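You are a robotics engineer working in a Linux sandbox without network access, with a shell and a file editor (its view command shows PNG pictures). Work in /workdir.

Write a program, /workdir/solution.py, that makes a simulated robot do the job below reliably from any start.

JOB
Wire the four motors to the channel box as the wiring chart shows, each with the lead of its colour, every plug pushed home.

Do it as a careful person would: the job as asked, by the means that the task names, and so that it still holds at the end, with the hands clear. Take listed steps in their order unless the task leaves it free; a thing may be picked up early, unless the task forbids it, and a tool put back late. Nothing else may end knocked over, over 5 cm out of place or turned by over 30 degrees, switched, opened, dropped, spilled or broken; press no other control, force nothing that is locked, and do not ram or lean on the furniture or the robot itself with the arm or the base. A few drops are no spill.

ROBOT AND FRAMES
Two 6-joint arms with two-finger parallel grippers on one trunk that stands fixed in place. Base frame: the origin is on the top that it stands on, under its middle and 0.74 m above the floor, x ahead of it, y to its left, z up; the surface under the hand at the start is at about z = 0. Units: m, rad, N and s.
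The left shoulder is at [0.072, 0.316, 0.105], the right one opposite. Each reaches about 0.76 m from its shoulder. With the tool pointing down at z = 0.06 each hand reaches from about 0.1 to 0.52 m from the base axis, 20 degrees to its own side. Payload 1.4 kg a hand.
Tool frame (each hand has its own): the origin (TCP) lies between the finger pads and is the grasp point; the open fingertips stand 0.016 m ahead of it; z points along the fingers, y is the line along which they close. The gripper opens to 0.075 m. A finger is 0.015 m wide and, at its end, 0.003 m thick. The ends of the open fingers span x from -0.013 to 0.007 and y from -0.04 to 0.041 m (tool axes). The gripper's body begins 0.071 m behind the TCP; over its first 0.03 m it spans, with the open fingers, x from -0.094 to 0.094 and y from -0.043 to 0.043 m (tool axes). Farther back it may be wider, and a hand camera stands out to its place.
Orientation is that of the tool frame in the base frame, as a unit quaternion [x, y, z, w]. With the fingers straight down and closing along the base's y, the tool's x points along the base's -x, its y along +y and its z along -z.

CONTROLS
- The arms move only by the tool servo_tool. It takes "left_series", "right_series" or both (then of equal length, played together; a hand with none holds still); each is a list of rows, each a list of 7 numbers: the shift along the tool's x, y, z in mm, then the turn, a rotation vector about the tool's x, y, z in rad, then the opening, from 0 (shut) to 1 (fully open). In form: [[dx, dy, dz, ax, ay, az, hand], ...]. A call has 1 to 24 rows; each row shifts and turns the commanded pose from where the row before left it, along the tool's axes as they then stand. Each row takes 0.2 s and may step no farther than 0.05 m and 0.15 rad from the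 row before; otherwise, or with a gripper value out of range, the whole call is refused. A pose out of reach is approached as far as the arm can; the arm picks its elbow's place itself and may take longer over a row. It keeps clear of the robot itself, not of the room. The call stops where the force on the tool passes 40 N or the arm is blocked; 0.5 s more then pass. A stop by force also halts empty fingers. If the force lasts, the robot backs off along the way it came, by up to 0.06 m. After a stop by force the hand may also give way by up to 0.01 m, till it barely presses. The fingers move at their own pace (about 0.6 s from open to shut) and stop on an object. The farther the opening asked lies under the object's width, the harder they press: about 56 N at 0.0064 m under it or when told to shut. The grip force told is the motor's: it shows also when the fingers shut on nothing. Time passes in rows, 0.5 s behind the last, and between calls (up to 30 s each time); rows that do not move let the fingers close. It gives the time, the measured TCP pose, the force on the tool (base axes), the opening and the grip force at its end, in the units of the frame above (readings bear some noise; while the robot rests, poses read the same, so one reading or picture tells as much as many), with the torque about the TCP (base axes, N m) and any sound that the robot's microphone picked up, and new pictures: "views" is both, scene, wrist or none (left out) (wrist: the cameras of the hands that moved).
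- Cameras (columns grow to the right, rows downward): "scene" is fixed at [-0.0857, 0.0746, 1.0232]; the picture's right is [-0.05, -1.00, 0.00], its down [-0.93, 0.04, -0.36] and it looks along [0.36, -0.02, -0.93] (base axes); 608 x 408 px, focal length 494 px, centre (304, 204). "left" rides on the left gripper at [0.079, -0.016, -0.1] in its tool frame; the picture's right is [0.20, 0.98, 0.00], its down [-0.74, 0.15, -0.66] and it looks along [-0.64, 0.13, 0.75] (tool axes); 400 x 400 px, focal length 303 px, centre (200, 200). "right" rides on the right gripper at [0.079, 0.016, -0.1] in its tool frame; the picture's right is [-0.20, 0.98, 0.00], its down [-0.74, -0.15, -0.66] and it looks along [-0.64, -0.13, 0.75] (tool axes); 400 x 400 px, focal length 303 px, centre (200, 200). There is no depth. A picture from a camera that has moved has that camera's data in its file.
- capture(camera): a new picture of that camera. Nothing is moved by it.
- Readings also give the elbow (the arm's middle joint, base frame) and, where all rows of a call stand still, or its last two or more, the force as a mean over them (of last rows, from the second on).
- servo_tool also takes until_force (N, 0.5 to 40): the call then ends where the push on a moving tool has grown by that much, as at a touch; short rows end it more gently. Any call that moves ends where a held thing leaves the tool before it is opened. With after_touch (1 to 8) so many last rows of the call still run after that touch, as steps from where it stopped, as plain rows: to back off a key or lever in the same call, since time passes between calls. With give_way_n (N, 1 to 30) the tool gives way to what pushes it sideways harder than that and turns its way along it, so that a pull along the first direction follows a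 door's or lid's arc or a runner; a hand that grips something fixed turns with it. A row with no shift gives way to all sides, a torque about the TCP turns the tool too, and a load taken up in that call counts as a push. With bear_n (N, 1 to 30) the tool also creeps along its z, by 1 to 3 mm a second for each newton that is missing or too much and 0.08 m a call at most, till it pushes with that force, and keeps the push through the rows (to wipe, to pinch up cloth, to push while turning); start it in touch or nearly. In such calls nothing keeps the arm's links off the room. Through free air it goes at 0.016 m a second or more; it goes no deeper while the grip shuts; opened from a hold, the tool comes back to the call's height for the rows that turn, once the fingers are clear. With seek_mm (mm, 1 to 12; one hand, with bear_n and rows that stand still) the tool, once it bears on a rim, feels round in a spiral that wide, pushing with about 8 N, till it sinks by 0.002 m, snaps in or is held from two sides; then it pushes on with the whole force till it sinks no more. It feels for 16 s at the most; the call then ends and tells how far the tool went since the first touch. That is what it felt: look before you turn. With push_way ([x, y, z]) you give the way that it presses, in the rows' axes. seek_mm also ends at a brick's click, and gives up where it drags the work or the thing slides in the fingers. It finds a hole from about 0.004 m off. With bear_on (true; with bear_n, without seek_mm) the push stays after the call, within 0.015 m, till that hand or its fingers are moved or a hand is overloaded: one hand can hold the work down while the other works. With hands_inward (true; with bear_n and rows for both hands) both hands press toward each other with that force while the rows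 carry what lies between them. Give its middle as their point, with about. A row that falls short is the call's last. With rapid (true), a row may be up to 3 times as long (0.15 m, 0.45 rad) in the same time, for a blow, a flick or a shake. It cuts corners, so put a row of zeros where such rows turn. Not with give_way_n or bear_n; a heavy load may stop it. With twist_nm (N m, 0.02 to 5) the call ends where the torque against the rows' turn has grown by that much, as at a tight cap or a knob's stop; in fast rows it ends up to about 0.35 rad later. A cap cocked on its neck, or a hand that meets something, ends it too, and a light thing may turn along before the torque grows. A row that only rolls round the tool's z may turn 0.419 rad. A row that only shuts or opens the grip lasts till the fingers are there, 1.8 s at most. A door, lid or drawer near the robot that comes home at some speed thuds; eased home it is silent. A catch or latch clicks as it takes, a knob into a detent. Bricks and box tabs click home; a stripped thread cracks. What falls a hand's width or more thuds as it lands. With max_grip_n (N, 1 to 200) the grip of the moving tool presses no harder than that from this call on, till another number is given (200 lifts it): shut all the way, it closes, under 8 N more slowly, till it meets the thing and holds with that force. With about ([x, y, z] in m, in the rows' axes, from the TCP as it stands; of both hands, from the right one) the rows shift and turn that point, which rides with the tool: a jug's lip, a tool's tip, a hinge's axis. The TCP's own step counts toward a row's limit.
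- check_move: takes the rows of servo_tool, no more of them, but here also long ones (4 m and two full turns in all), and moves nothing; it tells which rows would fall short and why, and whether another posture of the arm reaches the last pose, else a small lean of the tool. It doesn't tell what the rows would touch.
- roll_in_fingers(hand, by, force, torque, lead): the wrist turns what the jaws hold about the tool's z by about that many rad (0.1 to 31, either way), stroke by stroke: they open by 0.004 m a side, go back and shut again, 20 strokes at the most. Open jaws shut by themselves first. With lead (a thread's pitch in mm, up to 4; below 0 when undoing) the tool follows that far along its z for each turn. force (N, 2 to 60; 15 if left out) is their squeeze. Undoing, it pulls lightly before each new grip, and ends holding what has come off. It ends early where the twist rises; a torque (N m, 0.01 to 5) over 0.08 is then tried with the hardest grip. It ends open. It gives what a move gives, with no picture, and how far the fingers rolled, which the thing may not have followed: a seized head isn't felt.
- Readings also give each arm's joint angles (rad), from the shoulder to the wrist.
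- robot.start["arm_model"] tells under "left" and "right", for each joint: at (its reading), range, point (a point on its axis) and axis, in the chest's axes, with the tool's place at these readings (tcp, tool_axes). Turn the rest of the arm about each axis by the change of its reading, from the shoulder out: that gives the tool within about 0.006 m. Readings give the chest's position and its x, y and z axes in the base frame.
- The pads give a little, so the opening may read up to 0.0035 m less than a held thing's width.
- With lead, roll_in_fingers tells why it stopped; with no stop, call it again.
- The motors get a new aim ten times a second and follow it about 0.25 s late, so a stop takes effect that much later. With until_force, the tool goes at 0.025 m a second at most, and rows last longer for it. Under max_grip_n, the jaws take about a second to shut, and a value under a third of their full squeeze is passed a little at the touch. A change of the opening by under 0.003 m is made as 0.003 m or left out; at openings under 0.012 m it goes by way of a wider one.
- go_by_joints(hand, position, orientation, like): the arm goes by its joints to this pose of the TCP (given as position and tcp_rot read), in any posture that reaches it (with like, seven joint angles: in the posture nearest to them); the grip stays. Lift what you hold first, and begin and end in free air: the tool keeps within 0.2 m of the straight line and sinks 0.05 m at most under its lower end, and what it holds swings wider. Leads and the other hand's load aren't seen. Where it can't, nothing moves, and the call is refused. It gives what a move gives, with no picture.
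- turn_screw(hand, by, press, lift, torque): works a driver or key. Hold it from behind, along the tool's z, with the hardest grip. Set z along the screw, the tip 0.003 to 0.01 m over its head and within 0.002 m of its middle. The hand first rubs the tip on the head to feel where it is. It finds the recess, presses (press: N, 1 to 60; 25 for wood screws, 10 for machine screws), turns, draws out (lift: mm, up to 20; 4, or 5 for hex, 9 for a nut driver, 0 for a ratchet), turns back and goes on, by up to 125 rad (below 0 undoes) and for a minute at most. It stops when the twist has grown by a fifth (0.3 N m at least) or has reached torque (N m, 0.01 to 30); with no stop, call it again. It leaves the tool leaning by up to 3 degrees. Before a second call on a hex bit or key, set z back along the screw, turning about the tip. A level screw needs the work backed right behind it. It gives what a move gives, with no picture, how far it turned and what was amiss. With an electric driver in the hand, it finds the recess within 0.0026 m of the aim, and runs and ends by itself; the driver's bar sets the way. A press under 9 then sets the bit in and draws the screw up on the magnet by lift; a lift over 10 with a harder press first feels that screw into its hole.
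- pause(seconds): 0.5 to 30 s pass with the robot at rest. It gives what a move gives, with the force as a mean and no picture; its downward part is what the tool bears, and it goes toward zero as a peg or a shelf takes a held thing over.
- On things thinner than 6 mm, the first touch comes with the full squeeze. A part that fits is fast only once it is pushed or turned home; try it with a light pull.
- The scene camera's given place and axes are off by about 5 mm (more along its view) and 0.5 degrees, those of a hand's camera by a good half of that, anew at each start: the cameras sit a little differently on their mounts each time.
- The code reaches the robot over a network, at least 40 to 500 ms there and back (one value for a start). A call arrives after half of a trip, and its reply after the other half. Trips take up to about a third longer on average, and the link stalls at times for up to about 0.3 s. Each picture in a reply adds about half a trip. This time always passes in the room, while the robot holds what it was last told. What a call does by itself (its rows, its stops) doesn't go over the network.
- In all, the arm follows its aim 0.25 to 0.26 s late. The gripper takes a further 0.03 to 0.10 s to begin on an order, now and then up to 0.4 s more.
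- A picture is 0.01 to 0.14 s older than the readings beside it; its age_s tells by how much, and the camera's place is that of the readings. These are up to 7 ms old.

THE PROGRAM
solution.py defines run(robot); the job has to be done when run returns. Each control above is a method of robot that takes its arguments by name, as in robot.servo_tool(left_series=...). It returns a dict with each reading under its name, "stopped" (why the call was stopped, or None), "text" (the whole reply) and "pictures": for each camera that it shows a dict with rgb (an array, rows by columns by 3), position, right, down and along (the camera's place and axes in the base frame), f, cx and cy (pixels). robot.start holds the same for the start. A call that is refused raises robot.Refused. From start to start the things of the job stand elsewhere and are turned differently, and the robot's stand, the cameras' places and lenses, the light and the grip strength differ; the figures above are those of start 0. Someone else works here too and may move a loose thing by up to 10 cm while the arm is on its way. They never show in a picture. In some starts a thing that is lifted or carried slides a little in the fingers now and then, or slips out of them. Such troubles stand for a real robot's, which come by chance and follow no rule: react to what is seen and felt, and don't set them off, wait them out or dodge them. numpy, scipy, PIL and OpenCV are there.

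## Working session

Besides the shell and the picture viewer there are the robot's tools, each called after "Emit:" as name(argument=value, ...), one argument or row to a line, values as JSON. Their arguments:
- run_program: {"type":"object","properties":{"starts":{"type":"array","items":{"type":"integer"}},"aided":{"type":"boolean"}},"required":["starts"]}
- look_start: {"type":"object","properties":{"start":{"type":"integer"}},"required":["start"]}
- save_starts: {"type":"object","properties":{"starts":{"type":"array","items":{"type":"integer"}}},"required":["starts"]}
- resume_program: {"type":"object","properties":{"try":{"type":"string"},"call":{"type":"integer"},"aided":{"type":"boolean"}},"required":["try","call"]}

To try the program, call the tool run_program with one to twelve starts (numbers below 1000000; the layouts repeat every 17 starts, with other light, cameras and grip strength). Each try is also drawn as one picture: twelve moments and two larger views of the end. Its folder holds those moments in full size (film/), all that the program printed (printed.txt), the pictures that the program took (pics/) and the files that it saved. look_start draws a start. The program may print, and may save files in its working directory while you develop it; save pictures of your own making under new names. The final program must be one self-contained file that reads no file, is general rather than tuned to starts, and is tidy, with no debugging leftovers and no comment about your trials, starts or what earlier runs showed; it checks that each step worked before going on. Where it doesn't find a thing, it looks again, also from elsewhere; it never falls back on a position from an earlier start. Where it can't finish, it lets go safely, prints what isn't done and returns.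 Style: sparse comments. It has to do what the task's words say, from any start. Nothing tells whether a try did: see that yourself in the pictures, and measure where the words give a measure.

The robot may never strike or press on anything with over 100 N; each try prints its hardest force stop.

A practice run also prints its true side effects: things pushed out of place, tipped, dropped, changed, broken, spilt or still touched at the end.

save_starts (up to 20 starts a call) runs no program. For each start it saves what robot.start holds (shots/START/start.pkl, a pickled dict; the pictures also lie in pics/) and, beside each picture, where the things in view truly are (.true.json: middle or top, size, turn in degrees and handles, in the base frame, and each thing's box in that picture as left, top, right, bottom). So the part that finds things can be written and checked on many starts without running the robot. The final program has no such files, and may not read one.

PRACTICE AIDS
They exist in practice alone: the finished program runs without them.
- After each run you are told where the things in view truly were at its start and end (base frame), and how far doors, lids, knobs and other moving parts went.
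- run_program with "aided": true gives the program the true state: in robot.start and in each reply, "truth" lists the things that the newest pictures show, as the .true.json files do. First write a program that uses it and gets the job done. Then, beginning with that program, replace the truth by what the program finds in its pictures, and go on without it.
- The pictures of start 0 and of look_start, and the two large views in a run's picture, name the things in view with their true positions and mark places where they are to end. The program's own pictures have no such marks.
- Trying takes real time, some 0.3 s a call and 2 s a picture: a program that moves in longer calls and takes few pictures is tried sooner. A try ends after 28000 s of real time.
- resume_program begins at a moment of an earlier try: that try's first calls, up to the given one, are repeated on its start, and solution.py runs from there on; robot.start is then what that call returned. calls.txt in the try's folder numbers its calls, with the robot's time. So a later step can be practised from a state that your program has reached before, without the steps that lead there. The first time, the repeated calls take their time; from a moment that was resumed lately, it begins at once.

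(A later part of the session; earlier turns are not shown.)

```bash
cd /workdir && cat src/a_head.py src/b_arm.py src/c_vision.py
```

```text
"""Wires the motors of a test rig to its channel box as the wiring chart shows."""
import copy
import itertools

import cv2
import numpy as np
from scipy.linalg import block_diag
from scipy.ndimage import map_coordinates
from scipy.spatial.transform import Rotation

HANDS = ("left", "right")
UP = np.array([0.0, 0.0, 1.0])


class Setback(Exception):
    """A step did not work out; the job may go on after a fresh look."""


def rot(v):
    angle = np.linalg.norm(v)
    if angle < 1e-12:
        return np.eye(3)
    x, y, z = np.asarray(v) / angle
    k = np.array([[0, -z, y], [z, 0, -x], [-y, x, 0]])
    return np.eye(3) + np.sin(angle) * k + (1 - np.cos(angle)) * k @ k


def rotvec(R):
    return Rotation.from_matrix(R).as_rotvec()


def wrap(angle):
    return (angle + np.pi) % (2 * np.pi) - np.pi


def frame(p=(0, 0, 0), R=None):
    T = np.eye(4)
    T[:3, 3] = p
    if R is not None:
        T[:3, :3] = R
    return T


def inverse(T):
    return frame(-T[:3, :3].T @ T[:3, 3], T[:3, :3].T)


def apply(T, points):
    return np.asarray(points) @ T[:3, :3].T + T[:3, 3]


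def flat(x, y, z, yaw):
    return frame((x, y, z), rot(UP * yaw))


def tool_pose(p, yaw, pitch):
    """Fingers down, leaning by pitch toward the heading yaw; the camera looks that way too."""
    return frame(p, rot(UP * yaw) @ rot([0, np.pi - pitch, 0]))


def shifted(T, by):
    return frame(T[:3, 3] + by, T[:3, :3])


def heading(T):
    return np.arctan2(-T[0, 1], T[1, 1])


# ---------------------------------------------------------------- arms

class Kinematics:
    JOINTS = [0, 1, 3, 4, 5, 6]

    def __init__(self, start, hand):
        model, chest = start["arm_model"][hand], np.array(start["chest position"])
        self.rest, self.limits, points, axes = (
            np.array(model[key])[self.JOINTS] for key in ("at", "range", "point", "axis"))
        self.points = points + chest
        self.axes = axes / np.linalg.norm(axes, axis=1)[:, None]
        self.tool = frame(model["tcp"] + chest, Rotation.from_matrix(np.transpose(model["tool_axes"])).as_matrix())
        self.base = self.points[0]

    def chain(self, q):
        """The tool's pose and the joints' points and axes."""
        R, t, points, axes = np.eye(3), np.zeros(3), [], []
        for point, axis, turn in zip(self.points, self.axes, q - self.rest):
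            points.append(R @ point + t)
            axes.append(R @ axis)
            R = R @ rot(axis * turn)
            t = points[-1] - R @ point
        return frame(t, R) @ self.tool, np.array(points), np.array(axes)

    def pose(self, q):
        return self.chain(q)[0]

    def jacobian(self, q):
        T, points, axes = self.chain(q)
        return T, np.vstack([np.cross(axes, T[:3, 3] - points).T, axes.T])

    def solve(self, goal, seed=None):
        if seed is None:
            out = goal[:3, 3] - 0.18 * goal[:3, 2] - self.base
            bearing = np.arctan2(out[1], out[0])
            seed = [bearing * self.axes[0, 2], 0.3, 1.6, 1.1, 1.57, 0.0]
            roll = self.chain(np.array(seed))[2][5, 2]
            seed[5] = wrap(heading(goal) - bearing) * np.sign(roll)
        q, weight = np.array(seed), np.repeat([1, 0.2], 3)
        for _ in range(25):
            T, J = self.jacobian(q)
            error = weight * np.r_[goal[:3, 3] - T[:3, 3], rotvec(goal[:3, :3] @ T[:3, :3].T)]
            if np.linalg.norm(error) < 2e-5:
                return q
            J *= weight[:, None]
            step = np.linalg.solve(J.T @ J + 1e-5 * np.eye(6), J.T @ error)
            q = q + step * min(1, 0.5 / np.abs(step).max())
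        return None

    def margin(self, q):
        """How far the joints are from their limits and the elbow from being stretched."""
        if q is None:
            return -1.0
        return min((q - self.limits[:, 0]).min(), (self.limits[:, 1] - q).min(), q[2] - 0.3)


class Arm:
    """Steers one arm by its joints, making up for their friction and for the offsets of their readings."""
    STIFFNESS = np.array([80, 80, 80, 13, 10, 10.0])
    FRICTION = np.array([8, 18, 20, 21, 17, 13]) * 1e-3

    def __init__(self, robot, hand):
        self.robot, self.hand = robot, hand
        self.kin = Kinematics(robot.start, hand)
        self.offset = np.zeros(6)
        self.band = np.array([-self.FRICTION, self.FRICTION])
        self.opening, self.sounds = 1.0, []
        self.take(robot.start)
        self.command, self.aim = self.read_pose, self.q

    def take(self, reply):
        hand = self.hand
        angles = np.array(reply[hand + "_joint angles"])[Kinematics.JOINTS]
        self.read_pose = frame(reply[hand + "_position"], self.kin.pose(angles)[:3, :3])
        refined = self.kin.solve(self.read_pose, angles)
        self.q = angles if refined is None else refined
        self.gap = reply[hand + "_finger_gap"]
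        self.reply = reply
        if reply.get("heard"):
            self.sounds.append(str(reply["heard"]))

    @property
    def pose(self):
        return self.kin.pose(self.q + self.offset)

    def joints_for(self, goal, seed=None):
        q = self.kin.solve(goal, None if seed is None else seed + self.offset)
        return None if q is None else q - self.offset

    def send(self, aims, rest=2, **options):
        """Plays joint aims as rows; False if the robot stopped on the way."""
        rows = []
        for aim in aims:
            goal = self.kin.pose(aim)
            shift, turn = goal[:3, 3] - self.command[:3, 3], rotvec(self.command[:3, :3].T @ goal[:3, :3])
            count = int(max(np.linalg.norm(shift) / 0.045, np.linalg.norm(turn) / 0.14)) + 1
            for k in range(count):
                R = self.command[:3, :3] @ rot(turn * k / count)
                rows.append(np.r_[R.T @ shift * 1000 / count, turn / count, self.opening].tolist())
            self.command, self.aim = goal, aim
        rows += [[0.0] * 6 + [self.opening]] * rest
        for k in range(0, len(rows), 24):
            self.take(self.robot.servo_tool(**{self.hand + "_series": rows[k:k + 24]}, **options))
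            if self.reply["stopped"]:
                self.command, self.aim = self.read_pose, self.q
                return False
        return True

    def follow(self, path, rest=2, learn=True):
        """Runs through joint readings, with each aim led ahead by the joint's friction."""
        path = np.array([self.q, *path])
        speed = np.diff(path, axis=0)
        way = np.clip(np.vstack([speed, speed[-1:]]) * len(speed) / 0.002, -1, 1)
        aims = path + self.band.mean(0) + way * (self.band[1] - self.band[0]) / 2
        before = self.q
        if not self.send(aims, rest):
            return False
        lag = aims[-1] - self.q
        if learn and rest >= 2:
            for side, sign in enumerate((-1, 1)):
                moved = (sign * way[-1] >= 1) & (sign * (self.q - before) > 0.004) & (abs(lag) < 0.06)
                self.band[side, moved] += 0.4 * (lag - self.band[side])[moved]
        return True

    def line(self, start, goal, seed, step=0.035):
        """Joint readings along a straight line, or None where it leaves the arm's range."""
        end = self.joints_for(goal)
        if self.kin.margin(end) < 0.03:
            return None
        joints = self.kin.chain(end)[2][:, 2] * (end - seed)
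        swing = np.sign(self.kin.axes[0, 2]) * (end - seed)[0] + joints[5]
        swing += wrap(heading(goal) - heading(start) - swing)
        lean = rotvec(start[:3, :3].T @ rot(-UP * swing) @ goal[:3, :3])
        shift = goal[:3, 3] - start[:3, 3]
        count = int(max(np.linalg.norm(shift) / step, (abs(swing) + np.linalg.norm(lean)) / 0.12)) + 1
        path = [seed]
        for t in np.arange(1, count + 1) / count:
            R = rot(UP * swing * t) @ start[:3, :3] @ rot(lean * t)
            path.append(self.joints_for(frame(start[:3, 3] + shift * t, R), path[-1]))
            if self.kin.margin(path[-1]) < 0.03 or np.abs(path[-1] - path[-2]).max() > 0.45:
                return None
        return path[1:]

    def move(self, goal, step=0.035, **options):
        path = self.line(self.pose, goal, self.q, step)
        if path is None:
            raise Setback("a pose is out of reach")
        if not self.follow(path, **options):
            raise Setback("the arm was stopped")

    def set_opening(self, opening):
        self.opening = opening
        self.send([], rest=2)


# ---------------------------------------------------------------- pictures and outlines

def camera_pose(data):
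    axes = np.transpose([data["right"], data["down"], data["along"]])
    return frame(data["position"], Rotation.from_matrix(axes).as_matrix())


def nudged(T, x):
    """T shifted by x[:3] and turned about its own origin by x[3:]."""
    return frame(T[:3, 3] + x[:3], rot(x[3:]) @ T[:3, :3])


def corners(low, high):
    return np.array([(x, y, z) for x in (low[0], high[0]) for y in (low[1], high[1]) for z in (low[2], high[2])])


def sample(image, uv):
    return map_coordinates(image, [uv[..., 1], uv[..., 0]], order=1, mode="nearest")


def disc(radius):
    return cv2.getStructuringElement(cv2.MORPH_ELLIPSE, (2 * radius + 1, 2 * radius + 1))


def finger_parts(gap):
    """Convex pieces of the two fingers, in the tool frame."""
    knee = [(5.7, 0, -10.7), (5.7, 7.4, -10.7), (-15, 0, 5.6)]
    tip = knee + [(5.7, 0, 16), (5.7, 2.7, 16), (-5.1, 0, 16)]
    shank = knee + [(5.7, 25.1, -53), (5.7, 25.1, -72), (5.7, 0, -72), (-51, 0, -47.5)]
    return [(np.array(part) * 1e-3 + [0, gap / 2, 0]) * [1, side, 1] for side in (1, -1) for part in (tip, shank)]


class Picture:
    def __init__(self, data, pose=None):
        rgb = cv2.GaussianBlur(data["rgb"].astype(np.float32), (0, 0), 0.6)
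        self.grey = rgb.mean(2)
        lit = (self.grey > np.percentile(self.grey, 45)) & (rgb.max(2) < 250)
        self.rgb = rgb / np.median(rgb[lit] / self.grey[lit, None], 0)
        self.f, self.centre = data["f"], np.array([data["cx"], data["cy"]]) - 0.5
        self.pose = camera_pose(data) if pose is None else pose
        self.free = np.ones(self.grey.shape, np.float32)

    def pixels(self, points):
        """Pixels of points given in the camera's frame."""
        return points[..., :2] / np.maximum(points[..., 2:], 0.01) * self.f + self.centre

    def project(self, points):
        return self.pixels(apply(inverse(self.pose), points))

    def on_plane(self, uv, z):
        rays = np.c_[(uv - self.centre) / self.f, np.ones(len(uv))] @ self.pose[:3, :3].T
        return self.pose[:3, 3] + rays * (z - self.pose[2, 3]) / np.minimum(rays[:, 2:], -0.02)

    def shows(self, uv):
        inside = (uv > 2).all(-1) & (uv < np.array(self.grey.shape[::-1]) - 3).all(-1)
        return inside & (sample(self.free, uv) > 0.9)

    def area(self, T, parts, margin):
        """The pixels of convex parts; T leads from their frame to the camera's."""
        mask = np.zeros(self.grey.shape, np.uint8)
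        for part in parts:
            hull = cv2.convexHull(np.round(self.pixels(apply(T, part)) * 8).astype(np.int32))
            cv2.fillConvexPoly(mask, hull, 1, shift=3)
        return cv2.dilate(mask, disc(margin)) > 0

    def cover(self, T, parts, margin=2):
        self.free = self.free * ~self.area(T, parts, margin)

    def chroma(self, colour):
        k = ("red", "green", "blue").index(colour)
        return self.rgb[..., k] - np.delete(self.rgb, k, 2).max(2)

    def tint(self, colour):
        """How strongly each pixel leans to red, green or blue, whatever its brightness."""
        return self.chroma(colour) / (self.rgb.max(2) + 12)

    def silhouette(self, T, parts, spacing):
        """Points on the outline of convex parts, with its outward normals in the picture."""
        corner_uv = [self.pixels(apply(T, part)).astype(np.float32) for part in parts]
        hulls = [cv2.convexHull(uv, returnPoints=False)[:, 0] for uv in corner_uv]
        points, normals = [], []
        for part, uv, hull in zip(parts, corner_uv, hulls):
            others = [other[order] for other, order in zip(corner_uv, hulls) if other is not uv]
            for i, j in zip(hull, np.roll(hull, -1)):
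                along = uv[j] - uv[i]
                length = np.linalg.norm(along)
                if length < 1.5:
                    continue
                normal, count = np.array([along[1], -along[0]]) / length, int(length / spacing) + 1
                for t in (np.arange(count) + 0.5) / count:
                    outside = (uv[i] + along * t + normal * 1.5).tolist()
                    if all(cv2.pointPolygonTest(other, outside, False) < 0 for other in others):
                        points.append(part[i] + (part[j] - part[i]) * t)
                        normals.append(normal)
        return np.reshape(points, (-1, 3)), np.reshape(normals, (-1, 2))


class OutlineFit:
    """Fits a model's edges to a picture.

    place(x) leads from the model's frame to the camera's, and x has the covariance spread.
    marks(T) gives points on the model's edges, the ways in which image rises there, and their errors in pixels.
    All edges may lie up to about BLOOM pixels toward their dark or bright side.
    """
    BLOOM = 0.3

    def __init__(self, picture, image, place, marks, spread, least_rise):
        self.picture, self.image, self.place, self.marks = picture, image, place, marks
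        self.spread, self.least_rise = spread, least_rise
        self.x = np.zeros(len(spread))

    def lay(self, x):
        T = self.place(x)
        points, normals, errors = self.marks(T)
        return points, self.picture.pixels(apply(T, points)), normals, errors

    def slopes(self, points, uv):
        moved = [self.picture.pixels(apply(self.place(self.x + step), points)) for step in 1e-5 * np.eye(len(self.x))]
        return (np.stack(moved, -1) - uv[..., None]) / 1e-5

    def search(self, span, trials):
        """Finds a first guess by sliding a number of likely outlines over the picture."""
        smooth = cv2.GaussianBlur(self.image, (0, 0), 1.5)
        gy, gx = np.gradient(smooth)
        rises = [np.pad(np.clip((gx * np.cos(a) + gy * np.sin(a)) / self.least_rise, -1, 1) * self.picture.free, span)
                 for a in np.arange(12) * np.pi / 6]
        random, best, size = np.random.default_rng(0), -np.inf, 2 * span + 1
        for trial in range(trials):
            x = random.multivariate_normal(np.zeros(len(self.x)), self.spread) * (trial > 0)
            if trial > 0.6 * trials:
                x = 0.95 * self.x + 0.3 * x
            points, uv, normals, _ = self.lay(x)
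            inside = (uv > 0).all(1) & (uv < np.array(self.image.shape[::-1]) - 1).all(1)
            ways = np.round(np.arctan2(normals[:, 1], normals[:, 0]) * 6 / np.pi).astype(int) % 12
            score = np.zeros((size, size), np.float32)
            for (u, v), way in zip(np.round(uv[inside]).astype(int), ways[inside]):
                score += rises[way][v:v + size, u:u + size]
            if inside.any() and score.max() > best:
                best, self.x = score.max(), x
                found = points[inside], uv[inside], np.array(np.unravel_index(score.argmax(), score.shape)[::-1]) - span
        if best > -np.inf:
            for _ in range(3):
                uv = self.picture.pixels(apply(self.place(self.x), found[0]))
                J = self.slopes(found[0], uv).reshape(-1, len(self.x))
                weight = np.linalg.inv(self.spread) * len(uv)
                miss = (found[1] + found[2] - uv).ravel()
                self.x = self.x + np.linalg.solve(J.T @ J + weight, J.T @ miss - weight @ self.x)
        return self

    def edges(self, uv, normals, reach):
        steps = np.arange(-reach - 2, reach + 2.01, 0.25)
        line = uv[:, None] + normals[:, None] * steps[:, None]
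        values, clear = sample(self.image, line), self.picture.shows(line)
        rise, steps = (values[:, 8:] - values[:, :-8]) * (clear[:, 8:] & clear[:, :-8]), steps[4:-4]
        peak = (rise * (1 - 0.3 * (steps / reach) ** 2) * (abs(steps) <= reach)).argmax(1)
        top = rise[np.arange(len(uv)), peak]
        weight = np.maximum(rise - 0.6 * top[:, None], 0) * (abs(steps - steps[peak, None]) <= 2)
        return (weight * steps).sum(1) / (weight.sum(1) + 1e-9), top > self.least_rise

    def refine(self, reaches):
        """Afterwards seen counts the marks in view, and share tells how many of them lie on an edge."""
        prior = block_diag(np.linalg.inv(self.spread), self.BLOOM ** -2)
        for reach in reaches:
            points, uv, normals, errors = self.lay(self.x)
            shown = self.picture.shows(uv + 1.5 * normals) & self.picture.shows(uv - 1.5 * normals)
            points, uv, normals, errors = points[shown], uv[shown], normals[shown], errors[shown]
            offsets, found = self.edges(uv, normals, reach)
            J, step = np.c_[(self.slopes(points, uv) * normals[..., None]).sum(1), np.ones(len(uv))], np.zeros(len(prior))
            for _ in range(6):
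                miss = (offsets - J @ step) / np.maximum(errors, reach / 3)
                weight = found / np.maximum(errors, reach / 4) ** 2 / (1 + miss ** 2)
                normal = J.T @ (weight[:, None] * J) + prior
                step = np.linalg.solve(normal, J.T @ (weight * offsets) - prior[:, :-1] @ self.x)
            self.x = self.x + step[:-1]
        self.points, self.misses, self.bloom = points, np.where(found, offsets - J @ step, np.inf), step[-1]
        self.seen, self.remaining = len(points), np.linalg.inv(normal)[:-1, :-1]
        self.share = (abs(self.misses) < 0.7 + errors / 2).sum() / max(self.seen, 1)
        return self


class HandCamera:
    """The camera of an arm, with its place on the hand measured from the outline of the fingers."""
    RAIL = corners((-0.05, -0.1, -0.08), (0.012, 0.1, -0.066))

    def __init__(self, arm, start):
        self.arm = arm
        self.mount = inverse(arm.read_pose) @ camera_pose(start["pictures"][arm.hand])
        self.spread = np.diag([0.004] * 3 + [0.004] * 3) ** 2
        self.sightings = 0

    def measure_mount(self, picture):
        def marks(T):
            points, normals = picture.silhouette(T, finger_parts(self.arm.gap), 5)
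            low = points[:, 2] > -0.04
            return points[low], normals[low], np.full(low.sum(), 0.7)

        fit = OutlineFit(picture, np.sqrt(picture.grey), lambda x: inverse(nudged(self.mount, x)), marks,
                         self.spread, 0.4)
        fit = fit.refine((3, 2, 2)) if self.sightings else fit.search(24, 12).refine((6, 4, 3, 2, 2))
        if fit.share > 0.7:
            self.mount, self.spread = nudged(self.mount, fit.x), fit.remaining + 1e-8 * np.eye(6)
            self.sightings += 1

    def look(self):
        self.arm.send([], rest=1, views="wrist")
        picture = Picture(self.arm.reply["pictures"][self.arm.hand])
        if self.sightings < 3 and self.arm.gap > 0.06:
            self.measure_mount(picture)
        picture.pose = self.arm.pose @ self.mount
        picture.cover(inverse(self.mount), finger_parts(self.arm.gap) + [self.RAIL], 1 if self.sightings else 12)
        return picture
```

```bash
cd /workdir && cat src/d_rig.py src/e_plug.py
```

```text
# ---------------------------------------------------------------- the rig

class Rig:
    """Keeps the rig's pose and the offsets of the arms' joint readings, both measured from pictures of the rig.

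    The rig's frame has its origin on the table under the middle of the socket face, with x into the sockets.
    """
    SOCKETS = {"FAN": 0.205, "LEFT": 0.13, "1": 0.06, "2": 0.02, "3": -0.02, "4": -0.06, "RIGHT": -0.13, "WINCH": -0.205}
    SOCKET_HEIGHT, SOCKET_RADIUS = 0.028, 0.003
    PLATE = np.array([(0.0007, -0.245, 0.0002), (0.085, 0.245, 0.012)])
    BOXES = np.array([[(0.0007, y - 0.0297, 0.0135), (0.07, y + 0.0297, 0.0465)] for y in (0.205, 0.13, -0.13, -0.205)]
                     + [[(0.0007, -0.0857, 0.0138), (0.074, 0.0857, 0.0545)]])
    JOINT_ERRORS = np.radians([0.8, 0.8, 0.8, 2.5, 2.5, 2.5])
    VIEW_ERRORS = np.array([0.001] * 3 + [0.006] * 3)

    def __init__(self, arms):
        self.arms, self.place, self.known, self.taken = arms, np.zeros(3), False, set()
        self.spread = np.diag(np.r_[self.JOINT_ERRORS, self.JOINT_ERRORS, 0, 0, 0]) ** 2
        self.edges = self.list_edges()

    @property
    def pose(self):
        return flat(self.place[0], self.place[1], 0, self.place[2])

    def socket(self, name):
        return np.array([0, self.SOCKETS[name], self.SOCKET_HEIGHT])

    def seat(self, name):
        return frame(self.socket(name) - [Plug.HALF[0], 0, 0])

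    def list_edges(self):
        """Rows of point, direction, brighter side, error in pixels and socket number."""
        rows = []

        def edge(a, b, bright, error):
            a, b = np.array(a), np.array(b)
            count = int(np.linalg.norm(b - a) / 0.009) + 1
            rows.extend([*(a + (b - a) * t), *(b - a), *bright, error, -1] for t in np.arange(1, count + 1) / (count + 1))

        for (front, right, low), (back, left, top) in self.BOXES:
            edge((front, right, low), (front, left, low), UP, 1.5)
            edge((front, right, top), (front, left, top), UP, 0.7)
            for y, inward in ((right, 1), (left, -1)):
                edge((front, y, low), (front, y, top), (0, inward, 0), 1.5)
                edge((front, y, top), (back, y, top), (0, inward, 0), 1.2)
        (front, right, low), (_, left, top) = self.PLATE
        edge((front, right, low), (front, left, low), -UP, 0.9)
        for y in (right, left):
            edge((front, y, low), (front, y, top), (0, y, 0), 1.5)
        for k, name in enumerate(self.SOCKETS):
            for a in np.arange(10) * np.pi / 5:
                out = np.array([0, np.cos(a), np.sin(a)])
                rows.append([*(self.socket(name) + out * self.SOCKET_RADIUS), 0, -out[2], out[1], *out, 0.5, k])
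        return np.array(rows)

    def marks(self, picture, T):
        taken = [k for k, name in enumerate(self.SOCKETS) if name in self.taken]
        rows = self.edges[~np.isin(self.edges[:, 10], taken)]
        sight = inverse(T)[:3, 3] - rows[:, :3] + 1e-9
        entry = (self.BOXES[:, None] + [[0.001], [-0.001]] - rows[None, :, None, :3]) / sight[None, :, None]
        near, far = entry.min(2).max(2), entry.max(2).min(2)
        rows = rows[~((near < far) & (far > 0)).any(0) & (apply(T, rows[:, :3])[:, 2] > 0.04)]
        uv, along, bright = (picture.pixels(apply(T, rows[:, :3] + 1e-4 * way)) for way in (0, rows[:, 3:6], rows[:, 6:9]))
        normals = (along - uv)[:, ::-1] * [1, -1]
        normals *= (np.sign(((bright - uv) * normals).sum(1)) / (np.linalg.norm(normals, axis=1) + 1e-12))[:, None]
        return rows[:, :3], normals, rows[:, 9]

    def doubt(self, shift, turn):
        self.spread[12:, 12:] += np.diag([shift, shift, turn]) ** 2

    def match(self, arm, picture, span, trials):
        """Fits the rig's edges; also tells how the view depends on the joint offsets and on the rig's place."""
        eye, expected, rig = picture.pose[:3, 3], picture.pose, self.pose
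        for name in self.taken:
            picture.cover(inverse(expected) @ rig @ self.seat(name), Plug.PARTS, 4)
        _, points, axes = arm.kin.chain(arm.q + arm.offset)
        first, H = 6 * HANDS.index(arm.hand), np.zeros((6, 15))
        H[:, first:first + 6] = np.vstack([np.cross(axes, eye - points).T, axes.T])
        H[:2, 12:14] = -np.eye(2)
        H[:, 14] = -np.r_[np.cross(UP, eye - rig[:3, 3]), UP]
        fit = OutlineFit(picture, np.sqrt(picture.grey), lambda x: inverse(nudged(expected, x)) @ rig,
                         lambda T: self.marks(picture, T), H @ self.spread @ H.T + np.diag(self.VIEW_ERRORS ** 2), 0.3)
        if span:
            fit.search(span, trials)
        fit.refine((6, 4, 3, 2, 2))
        on_sockets = np.hypot(fit.points[:, 0], fit.points[:, 2] - self.SOCKET_HEIGHT) < 1.01 * self.SOCKET_RADIUS
        if fit.seen < 30 or (on_sockets.sum() > 5 and np.median(abs(fit.misses[on_sockets])) > 1.5):
            fit.share = 0
        return fit, H

    def accept(self, picture, fit, H):
        gain = self.spread @ H.T @ np.linalg.inv(fit.spread)
        change = gain @ fit.x
        self.spread = self.spread - gain @ (fit.spread - fit.remaining) @ gain.T
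        for k, hand in enumerate(HANDS):
            self.arms[hand].offset = self.arms[hand].offset + change[6 * k:6 * k + 6]
        self.place = self.place + change[12:]
        picture.pose, self.known = self.pose @ inverse(fit.place(fit.x)), True

    def measure(self, arm, picture, span=0, trials=1, least=0.55):
        """Corrects the picture's pose, the rig's and the arm's offsets; False if the rig is not where expected."""
        fit, H = self.match(arm, picture, span, trials)
        note('rig', fit)
        if fit.share >= least:
            self.accept(picture, fit, H)
        return fit.share >= least

    def guesses(self, picture):
        """Where the rig may stand, judged by patches with the pale green of the channel box."""
        tint = picture.tint("green")
        pale = (tint > 0.08) & (tint < 0.33) & (picture.grey > 0.5 * np.median(picture.grey)) & (picture.free > 0)
        pale = cv2.morphologyEx(pale.astype(np.uint8), cv2.MORPH_OPEN, disc(2))
        count, labels = cv2.connectedComponents(cv2.morphologyEx(pale, cv2.MORPH_CLOSE, disc(2)))
        found = []
        for k in range(1, count):
            points = picture.on_plane(np.argwhere(labels == k)[:, ::-1], 0.016)
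            front, aside = np.percentile(points[:, 0], 4), np.median(points[points[:, 0] <= np.median(points[:, 0]), 1])
            if len(points) > 100 and 0.2 < front < 0.55 and abs(aside) < 0.5:
                found.append((len(points), front, aside))
        return [np.array([x, y, 0.0]) for _, x, y in sorted(found, reverse=True)]

    def find(self, arm, picture):
        """Looks for the rig anywhere in the picture."""
        before, matches = (self.place, self.spread.copy()), []
        self.spread[12:], self.spread[:, 12:] = 0, 0
        self.doubt(0.02, 0.05)
        for guess in self.guesses(picture)[:1]:
            for aside in (0, 0.03, -0.03, 0.06, -0.06):
                self.place = guess + [0, aside, 0]
                matches.append((self.place, *self.match(arm, picture, 30, 30)))
        if not any(fit.share > 0.72 and fit.seen > 100 for _, fit, _ in matches):
            self.place, self.spread = before
            return False
        self.place, fit, H = max(matches, key=lambda match: match[1].share * match[1].seen ** 0.5)
        self.accept(picture, fit, H)
        return True


# ---------------------------------------------------------------- plugs and the chart

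COLOURS = ("red", "black", "green", "blue")


def cone(*rings):
    turns = np.arange(12) * np.pi / 6
    return np.array([(x, radius * np.cos(a), radius * np.sin(a)) for x, radius in rings for a in turns])


class Plug:
    """A plug's frame lies in the middle of its body, with x toward the pin."""
    HALF = np.array([0.0126, 0.0058, 0.0058])
    TIP = np.array([0.0215, 0, 0])
    BODY = np.vstack([corners(-half, half) for half in HALF - 0.0012 * (1 - np.eye(3))])
    PARTS = [BODY, cone((-0.0126, 0.004), (-0.0238, 0.0024)), cone((-0.0238, 0.0019), (-0.036, 0.0019))]
    LYING = np.array([0.004, 0.004, 0.0015, 0.08, 0.05, 0.2])


def colour_mask(picture, colour):
    if colour != "black":
        return (picture.tint(colour) > 0.24) & (picture.free > 0)
    around = cv2.morphologyEx(picture.grey, cv2.MORPH_CLOSE, np.ones((61, 61), np.uint8))
    return (picture.grey < 0.58 * around) & (np.ptp(picture.rgb, axis=2) < 0.3 * picture.grey + 6) & (picture.free > 0)


def plug_outline(picture, colour, pose, errors, spacing=2.5):
    """Prepares the fit of a plug that is expected at pose, with errors along and about its own axes."""
    def marks(T):
        points, normals = picture.silhouette(T, Plug.PARTS, spacing)
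        firm = points[:, 0] > -0.035
        return points[firm], -normals[firm], np.where(points[firm, 0] < -0.024, 2.5, 0.6)

    if colour == "black":
        image = -4 * np.log(picture.rgb.max(2) + 5)
    else:
        image = picture.chroma(colour) / 15
    expected = inverse(picture.pose) @ pose
    return OutlineFit(picture, image, lambda x: expected @ frame(x[:3], rot(x[3:])), marks, np.diag(errors) ** 2, 0.45)


def find_plugs(picture, colour, wanted):
    """Poses of the plugs of one colour that lie on the table, at points for which wanted is true."""
    mask = colour_mask(picture, colour)
    points = picture.on_plane(np.argwhere(mask)[:, ::-1], Plug.HALF[2])
    ranges = apply(inverse(picture.pose), points)[:, 2]
    radii = cv2.distanceTransform(mask.astype(np.uint8), cv2.DIST_L2, 5)[mask] * ranges / picture.f
    left, found = (radii > 0.0042) & (ranges < 0.42) & wanted(points), []
    while left.any():
        k = np.argmax(radii * left)
        left &= np.linalg.norm(points - points[k], axis=1) > max(0.014, 2 * radii[k])
        if radii[k] > 0.012:
            continue
        fits = []
        for yaw in (0, np.pi):
            rough = plug_outline(picture, colour, flat(*points[k], yaw), (0.003, 0.003, 1e-4, 1e-3, 1e-3, 1.0))
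            rough.search(int(0.012 * picture.f / ranges[k]), 30)
            fits.append(plug_outline(picture, colour, picture.pose @ rough.place(rough.x), Plug.LYING).refine((7, 5, 3, 2, 2)))
        fit = max(fits, key=lambda fit: fit.share)
        pose = picture.pose @ fit.place(fit.x)
        note('plugfit', fit, colour)
        if fit.share > 0.72 and fit.seen > 22:
            left &= np.linalg.norm(apply(inverse(pose), points) / [2, 1, 1], axis=1) > 0.012
            if all(np.linalg.norm(pose[:3, 3] - other[:3, 3]) > 0.01 for other in found):
                found.append(pose)
    return found


def clutter(picture, plugs=()):
    """Points of the table that leads cover, apart from the given plugs, and the area of each."""
    mask = np.any([colour_mask(picture, colour) for colour in COLOURS], 0)
    for plug in plugs:
        mask &= ~picture.area(inverse(picture.pose) @ plug, Plug.PARTS, 3)
    points = picture.on_plane(np.argwhere(mask)[:, ::-1], 0.004)
    return points, (apply(inverse(picture.pose), points)[:, 2] / picture.f) ** 2


def crowding(plug, points, areas):
    """How much lies where the fingers would go, in lengths of cord."""
    x, y, _ = apply(inverse(plug), points).T
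    return areas[(abs(x) < 0.018) & (abs(y) < 0.02)].sum() / 0.004


def read_chart(picture):
    """The two sockets of each colour, from the row of eight dots at which the chart's wires end; else None."""
    darkest = picture.rgb.min(2)
    ink = (darkest < 0.62 * cv2.morphologyEx(darkest, cv2.MORPH_CLOSE, disc(9))) & (picture.free > 0)
    fine = cv2.resize(ink.astype(np.float32), None, fx=2, fy=2, interpolation=cv2.INTER_CUBIC) > 0.5
    thickness = cv2.distanceTransform(fine.astype(np.uint8), cv2.DIST_L2, 5) / 2
    tints = {colour: picture.tint(colour) for colour in COLOURS if colour != "black"}
    for radius in np.arange(4.4, 2.3, -0.2):
        dots = cv2.connectedComponentsWithStats((thickness > radius).astype(np.uint8))[3][1:] / 2 - 0.25
        dots = dots[np.argsort(-dots @ picture.pose[1, :2])]
        for first, last in itertools.combinations(range(len(dots)), 2):
            along, between = dots[last] - dots[first], dots[first:last + 1]
            row = between[abs((between - dots[first]) @ [along[1], -along[0]]) < 2 * np.linalg.norm(along)]
            if len(row) != len(Rig.SOCKETS):
                continue
            wiring = {colour: [] for colour in COLOURS}
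            for name, dot in zip(Rig.SOCKETS, row):
                strength, colour = max((sample(tint, dot[None])[0], colour) for colour, tint in tints.items())
                wiring[colour if strength > 0.16 else "black"].append(name)
            if all(sorted(name.isdigit() for name in ends) == [False, True] for ends in wiring.values()):
                return wiring
    return None
```

```bash
cd /workdir && cat src/f_hand.py
```

```text
# ---------------------------------------------------------------- what a hand does

def bearing(plug):
    return np.arctan2(plug[1, 0], plug[0, 0])


def level(plug, z=Plug.HALF[2]):
    return flat(plug[0, 3], plug[1, 3], z, bearing(plug))


class Hand:
    GRASP = tool_pose((-0.0135, 0, 0.0115), 0, np.radians(30))
    HALF_OPEN = 0.4
    FINGERTIPS = np.array([(0.0057, 0.016, 0.0166), (0.0057, -0.016, 0.0166)])
    SHAPE = np.vstack([*finger_parts(0.03), corners((-0.055, -0.05, -0.1), (0.03, 0.05, -0.071)),
                       corners((0.06, -0.035, -0.125), (0.1, 0.035, -0.08))])
    FIRM, SLID = (0.0025, 0.0002, 0.0005, 0.01, 0.04, 0.006), (0.005, 0.0002, 0.002, 0.01, 0.15, 0.006)
    STANDOFF = 0.0045
    PUSHES = (4, 7, 10, 13, 15, 17, 18, 19, 20, 21, 22)

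    def __init__(self, arm, rig):
        self.arm, self.rig, self.camera = arm, rig, HandCamera(arm, arm.robot.start)
        self.side = np.sign(arm.kin.base[1])
        self.parked, self.held, self.gripped, self.colour = False, None, None, None

    def clear(self, pose):
        """Whether the hand stays off the rig, the chart behind it and the robot's own feet."""
        points = apply(pose, self.SHAPE)
        for foot in np.outer((-1, 0, 1), [0, 1]) * self.arm.kin.base[1] + np.outer((1, 0, 1), [1, 0]) * self.arm.kin.base[0]:
            if np.linalg.norm(points[:, :2] - foot, axis=1).min() < 0.06:
                return False
        if not self.rig.known:
            return True
        x, y, z = apply(inverse(self.rig.pose), points).T
        on_rig = (abs(y) < 0.255) & ((x > -0.003) & (z < 0.058) | (x > 0.025) & (z < 0.1))
        return not (on_rig | (x > 0.08 + 0.3 * z)).any()

    def reaches(self, pose, margin=0.08):
        return self.clear(pose) and self.arm.kin.margin(self.arm.joints_for(pose)) > margin

    def grasp_for(self, plug, backward=False):
        return level(plug) @ flat(0, 0, 0, np.pi * backward) @ self.GRASP

    def can_grasp(self, plug, backward=False):
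        grasp = self.grasp_for(plug, backward)
        return self.reaches(grasp) and self.reaches(shifted(grasp, 0.06 * UP))

    def before(self, socket, gap, held=None, aside=(0, 0)):
        """The tool's pose that puts the held plug's tip this far before a socket."""
        plug = self.rig.pose @ frame(self.rig.socket(socket) - Plug.TIP + [-gap, *aside])
        return plug @ (self.GRASP if held is None else inverse(held))

    def can_serve(self, socket):
        return self.reaches(self.before(socket, -0.009), 0.12) and self.reaches(shifted(self.before(socket, 0.03), 0.04 * UP))

    def route(self, stops, step):
        """Joint readings through the stops, on straight lines or else by the joints; None if something is in the way."""
        arm, path = self.arm, [self.arm.q]
        for start, end in zip(stops, stops[1:]):
            leg, last = arm.line(start, end, path[-1], step), arm.joints_for(end)
            if leg is None and arm.kin.margin(last) < 0.03:
                return None
            if leg is None:
                leg = list(np.linspace(path[-1], last, int(abs(last - path[-1]).max() / (2.5 * step)) + 2)[1:])
            poses = [arm.kin.pose(q + arm.offset) for q in leg[1:-1]]
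            if not all(self.clear(pose) and pose[2, 3] > min(start[2, 3], end[2, 3]) - 0.02 for pose in poses):
                return None
            path += [] if np.allclose(start, end) else leg
        return path[1:]

    def travel(self, goal, height=0.1, step=0.035):
        """Goes up, across and down; if need be the hand turns at a place with more room."""
        arm, base = self.arm, self.arm.kin.base
        ends = [shifted(T, UP * max(0, height - T[2, 3])) for T in (arm.pose, goal)]
        ends = [end if self.reaches(end, 0.03) else T for end, T in zip(ends, (arm.pose, goal))]
        detours = [[]]
        for share in (1, 0.5, 0):
            out = (ends[1] * share + ends[0] * (1 - share))[:3, 3] - base
            place = apply(flat(base[0], base[1], height + 0.01, np.arctan2(out[1], out[0])), (0.24, 0, 0))
            detours.append([frame(place, end[:3, :3]) for end in ends])
        for detour in detours:
            path = self.route([arm.pose, ends[0], *detour, ends[1], goal], step)
            if path is not None:
                break
        else:
            raise Setback("no free way was found")
        self.parked = False
        if path and not arm.follow(path):
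            raise Setback("the arm was stopped on its way")

    def park(self):
        if not self.parked:
            out = np.radians(20 + 20 * self.side) * self.side
            self.travel(tool_pose(self.arm.kin.base * [1, 1, 0] + apply(flat(0, 0, 0.18, out), (0.24, 0, 0)), out, 0.35), 0.13)
            self.parked = True

    def look_from(self, pose, opening=1.0):
        self.arm.opening = opening
        self.travel(pose)
        return self.camera.look()

    def touch_down(self, goal):
        """Sinks till the table holds the hand up; gives the table's height."""
        arm = self.arm
        arm.move(shifted(goal, 0.003 * UP), 0.005, learn=False)
        down, sunk = np.linalg.solve(arm.kin.jacobian(arm.q + arm.offset)[1], np.r_[-0.003 * UP, 0, 0, 0]), []
        for _ in range(7):
            height = arm.pose[2, 3]
            stopped = not arm.send([arm.aim + down])
            sunk.append(height - arm.pose[2, 3])
            note('touch', arm.pose[2, 3] * 1000, sunk[-1] * 1000)
            if stopped or (len(sunk) > 1 and sunk[-1] < 0.0006 and sum(sunk) < 0.003 * len(sunk) - 0.0035):
                return apply(arm.pose, self.FINGERTIPS)[:, 2].min()
        raise Setback("the table was not felt")

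    def aim_at(self, colour, plug, errors, span=0):
        picture = self.camera.look()
        fit = plug_outline(picture, colour, plug, errors)
        fit = (fit.search(span, 20) if span else fit).refine((7, 5, 3, 2, 2))
        note('aim', fit, colour)
        if fit.share < 0.6 or fit.seen < 25:
            raise Setback(f"the {colour} plug is not where it was")
        return picture.pose @ fit.place(fit.x)

    def pick(self, colour, plug, backward=False):
        arm = self.arm
        arm.opening = self.HALF_OPEN
        self.travel(shifted(self.grasp_for(plug, backward), 0.04 * UP))
        near = find_plugs(self.camera.look(), colour, lambda points: np.linalg.norm(points - plug[:3, 3], axis=1) < 0.035)
        if not near:
            raise Setback(f"the {colour} plug is not where it was")
        plug = min(near, key=lambda pose: np.linalg.norm(pose[:3, 3] - plug[:3, 3]))
        if not self.can_grasp(plug, backward):
            raise Setback(f"the {colour} plug lies out of this hand's reach")
        arm.move(shifted(self.grasp_for(plug, backward), 0.02 * UP), 0.01)
        plug, table = self.aim_at(colour, plug, Plug.LYING, 16), 0.0
        for _ in range(3):
            table = self.touch_down(shifted(self.grasp_for(plug, backward), table * UP))
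            plug = self.aim_at(colour, level(plug, table + Plug.HALF[2]), (0.005, 0.003, 0.0005, 0.08, 0.04, 0.1), 12)
            miss = inverse(self.grasp_for(plug, backward) @ inverse(self.GRASP)) @ arm.pose @ inverse(self.GRASP)
            note('miss', table * 1000, miss[:3, 3] * 1000, np.degrees(bearing(miss)), plug[2, 3] * 1000)
            if abs(miss[0, 3]) < 0.003 and abs(miss[1, 3]) < 0.005 and abs(bearing(miss)) < 0.2:
                break
            arm.move(shifted(arm.pose, 0.008 * UP), 0.005)
            arm.move(shifted(self.grasp_for(plug, backward), (table + 0.008) * UP), 0.005)
        else:
            raise Setback(f"the fingers could not be set around the {colour} plug")
        held = inverse(arm.pose) @ plug
        arm.set_opening(0)
        if arm.gap > 0.0128:
            arm.set_opening(self.HALF_OPEN)
            arm.move(shifted(arm.pose, 0.0045 * UP), 0.003)
            held = inverse(arm.pose) @ plug
            arm.set_opening(0)
        note('gap', arm.gap * 1000)
        if not self.grips():
            arm.set_opening(self.HALF_OPEN)
            raise Setback(f"the fingers did not close on the {colour} plug")
        self.colour = colour
        self.held = self.gripped = self.between_fingers(held)

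    def grips(self):
        return 0.009 < self.arm.gap < 0.0128

    @staticmethod
    def between_fingers(held):
        """The fingers center the plug and lay its sides flat."""
        along = held[:3, 0] * [1, 0, 1] / np.hypot(held[0, 0], held[2, 0])
        across = np.array([0, np.sign(held[1, 1]), 0])
        return frame(held[:3, 3] * [1, 0, 1], np.transpose([along, across, np.cross(along, across)]))

    def carry(self, goal):
        self.travel(goal, 0.07, 0.02)
        if not self.grips():
            raise Setback(f"the {self.colour} plug slipped out")

    def put_down(self, plug):
        goal = level(plug) @ inverse(self.held)
        goal = shifted(goal, UP * max(0, -apply(goal, self.FINGERTIPS)[:, 2].min()))
        self.carry(shifted(goal, 0.015 * UP))
        self.touch_down(goal)
        self.let_go()

    def let_go(self):
        self.arm.set_opening(self.HALF_OPEN)
        self.held = None
        self.arm.move(shifted(self.arm.pose, 0.035 * UP), 0.012)

    def measure_plug(self, picture):
        """Corrects where the plug sits in the fingers; False if the picture does not tell."""
        view = copy.copy(picture)
        for colour in COLOURS:
            if colour not in ("black", self.colour):
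                view.free = view.free * (1 - cv2.dilate(colour_mask(picture, colour).astype(np.uint8), disc(2)))
        if self.colour == "black":
            view.cover(inverse(picture.pose) @ self.rig.pose, [cone((0, 0.003)) + self.rig.socket(name) for name in Rig.SOCKETS], 2)
        tool = picture.pose @ inverse(self.camera.mount)
        firm = plug_outline(view, self.colour, tool @ self.gripped, self.FIRM, 1.5).refine((3, 2, 2))
        slid = plug_outline(view, self.colour, tool @ self.gripped, self.SLID, 1.5).search(14, 24).refine((4, 3, 2, 2))
        note('held', firm, self.colour)
        note('slid', slid, self.colour)
        if slid.share > max(0.8, firm.share + 0.15) and slid.seen > 0.7 * firm.seen:
            self.held = self.gripped = self.camera.mount @ slid.place(slid.x)
        elif firm.share > 0.55 and firm.seen > 20:
            self.held = self.camera.mount @ firm.place(firm.x)
        else:
            return False
        return True

    def sight(self, span=8):
        """Measures the held plug and the rig in one picture; gives what the arm's own pose then lacks."""
        picture = self.camera.look()
        if not self.grips():
            raise Setback(f"the {self.colour} plug slipped out")
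        rig_view = copy.copy(picture)
        rig_view.cover(inverse(self.camera.mount) @ self.held, Plug.PARTS, 4)
        if not self.rig.measure(self.arm, rig_view, span, 8, 0.45):
            raise Setback("the rig is not where it was")
        picture.pose = rig_view.pose
        self.measure_plug(picture)
        return picture.pose @ inverse(self.arm.pose @ self.camera.mount)

    def run_up(self, goal, trim, beyond=0.0):
        """Backs off and comes up to the goal in one go, so that no joint sticks on the way."""
        arm, end = self.arm, self.arm.joints_for(goal)
        if arm.kin.margin(end) < 0.02:
            raise Setback(f"the {self.colour} plug sits askew in the fingers")
        forward = np.linalg.solve(arm.kin.jacobian(end + arm.offset)[1], np.r_[self.rig.pose[:3, 0], 0, 0, 0])
        side = np.where(forward > 0, 1, -1)
        run = side * np.maximum(abs(forward) * 0.011, 0.7 * Arm.FRICTION)
        lead = side * (arm.band[1] - arm.band[0]) / 2
        start, last = end + arm.band.mean(0) - run, end + arm.band.mean(0) + lead + trim
        back = np.where(side * (arm.q - end + run) > 0, -lead, lead)
        aims = [start + back, start + back, start + lead + trim, last - forward * 0.004, last]
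        if not arm.send(aims + [last + forward * beyond] * (beyond > 0)):
            raise Setback("the arm was stopped")
        return end - arm.q

    def line_up(self, socket, aside, lack):
        """Practises the last stretch till the plug's tip arrives on the socket's axis, then sets it in."""
        trim, axes = np.zeros(6), self.rig.pose[:3, :3]
        for attempt in range(7):
            goal = inverse(lack) @ self.before(socket, self.STANDOFF, self.held, aside)
            self.run_up(goal, trim)
            trim += np.clip(self.arm.joints_for(goal) - self.arm.q, -0.015, 0.015) * 0.7 / (1 + 0.2 * attempt)
            if attempt == 0:
                lack = self.sight()
            error = (apply(self.rig.pose, self.rig.socket(socket) + [0, *aside]) - apply(lack @ self.arm.pose @ self.held, Plug.TIP)) @ axes
            note('line', error * 1000)
            if attempt and np.hypot(*error[1:]) < 0.0005 + 0.0001 * attempt:
                break
        goal = inverse(lack) @ self.before(socket, self.STANDOFF, self.held, aside)
        self.run_up(goal, trim, self.STANDOFF + 0.003)
        note('set', (apply(self.rig.pose, self.rig.socket(socket) + [0, *aside]) - apply(lack @ self.arm.pose @ self.held, Plug.TIP)) @ axes * 1000)
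        return (apply(lack @ self.arm.pose @ self.held, Plug.TIP) - self.rig.pose[:3, 3]) @ axes[:, 0]

    def push(self, depth):
        """Pushes straight on with rising force; True once the plug has snapped home."""
        arm, way = self.arm, self.rig.pose[:3, 0]
        J = arm.kin.jacobian(arm.q + arm.offset)[1]
        forward, per_newton = np.linalg.solve(J, np.r_[way, 0, 0, 0]), way @ J[:3] / arm.STIFFNESS
        base = arm.aim - forward * max(0, 0.003 - depth)
        origin, heard, force = arm.pose[:3, 3], len(arm.sounds), 2

        def advance():
            return (arm.pose[:3, 3] - origin) @ way

        def press(forces):
            return arm.send([base + forward * advance() + per_newton * f for f in forces], rest=1)

        for goal in self.PUSHES:
            free = press(np.linspace(force, goal, 3)[1:])
            force, home = goal, any("snap" in sound for sound in arm.sounds[heard:])
            note('push', force, (advance() + depth) * 1000, ((arm.pose[:3, 3] - origin) @ self.rig.pose[:3, 1:3]) * 1000)
            if home or not free or (force >= 13 and advance() + depth < 0.0003 * force):
                break
        if free:
            press(np.linspace(force, 0, 5)[1:])
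        self.rig.doubt(0.001, 0.003)
        return home

    def insert(self, socket):
        arm = self.arm
        self.carry(shifted(self.before(socket, 0.022, self.held), 0.025 * UP))
        lack = self.sight(20)
        for aside in 0.0015 * np.array([(0, 0), (0, 0), (0, -1), (0, 1), (1, 0), (-1, 0)]):
            if not self.reaches(inverse(lack) @ self.before(socket, -0.008, self.held), 0.03):
                raise Setback(f"the {self.colour} plug sits askew in the fingers")
            near = inverse(lack) @ self.before(socket, 0.01, self.held, aside)
            arm.move(frame([*near[:2, 3], max(near[2, 3], arm.pose[2, 3])], near[:3, :3]), 0.008, rest=0)
            arm.move(near, 0.008)
            home = self.push(self.line_up(socket, aside, lack))
            note('result', socket, aside * 1000, home, self)
            if home:
                self.rig.taken.add(socket)
                return self.let_go()
            arm.move(shifted(arm.pose, -0.026 * self.rig.pose[:3, 0]), 0.004)
            lack = self.sight()
        raise Setback(f"the {self.colour} plug did not go into socket {socket}")
```

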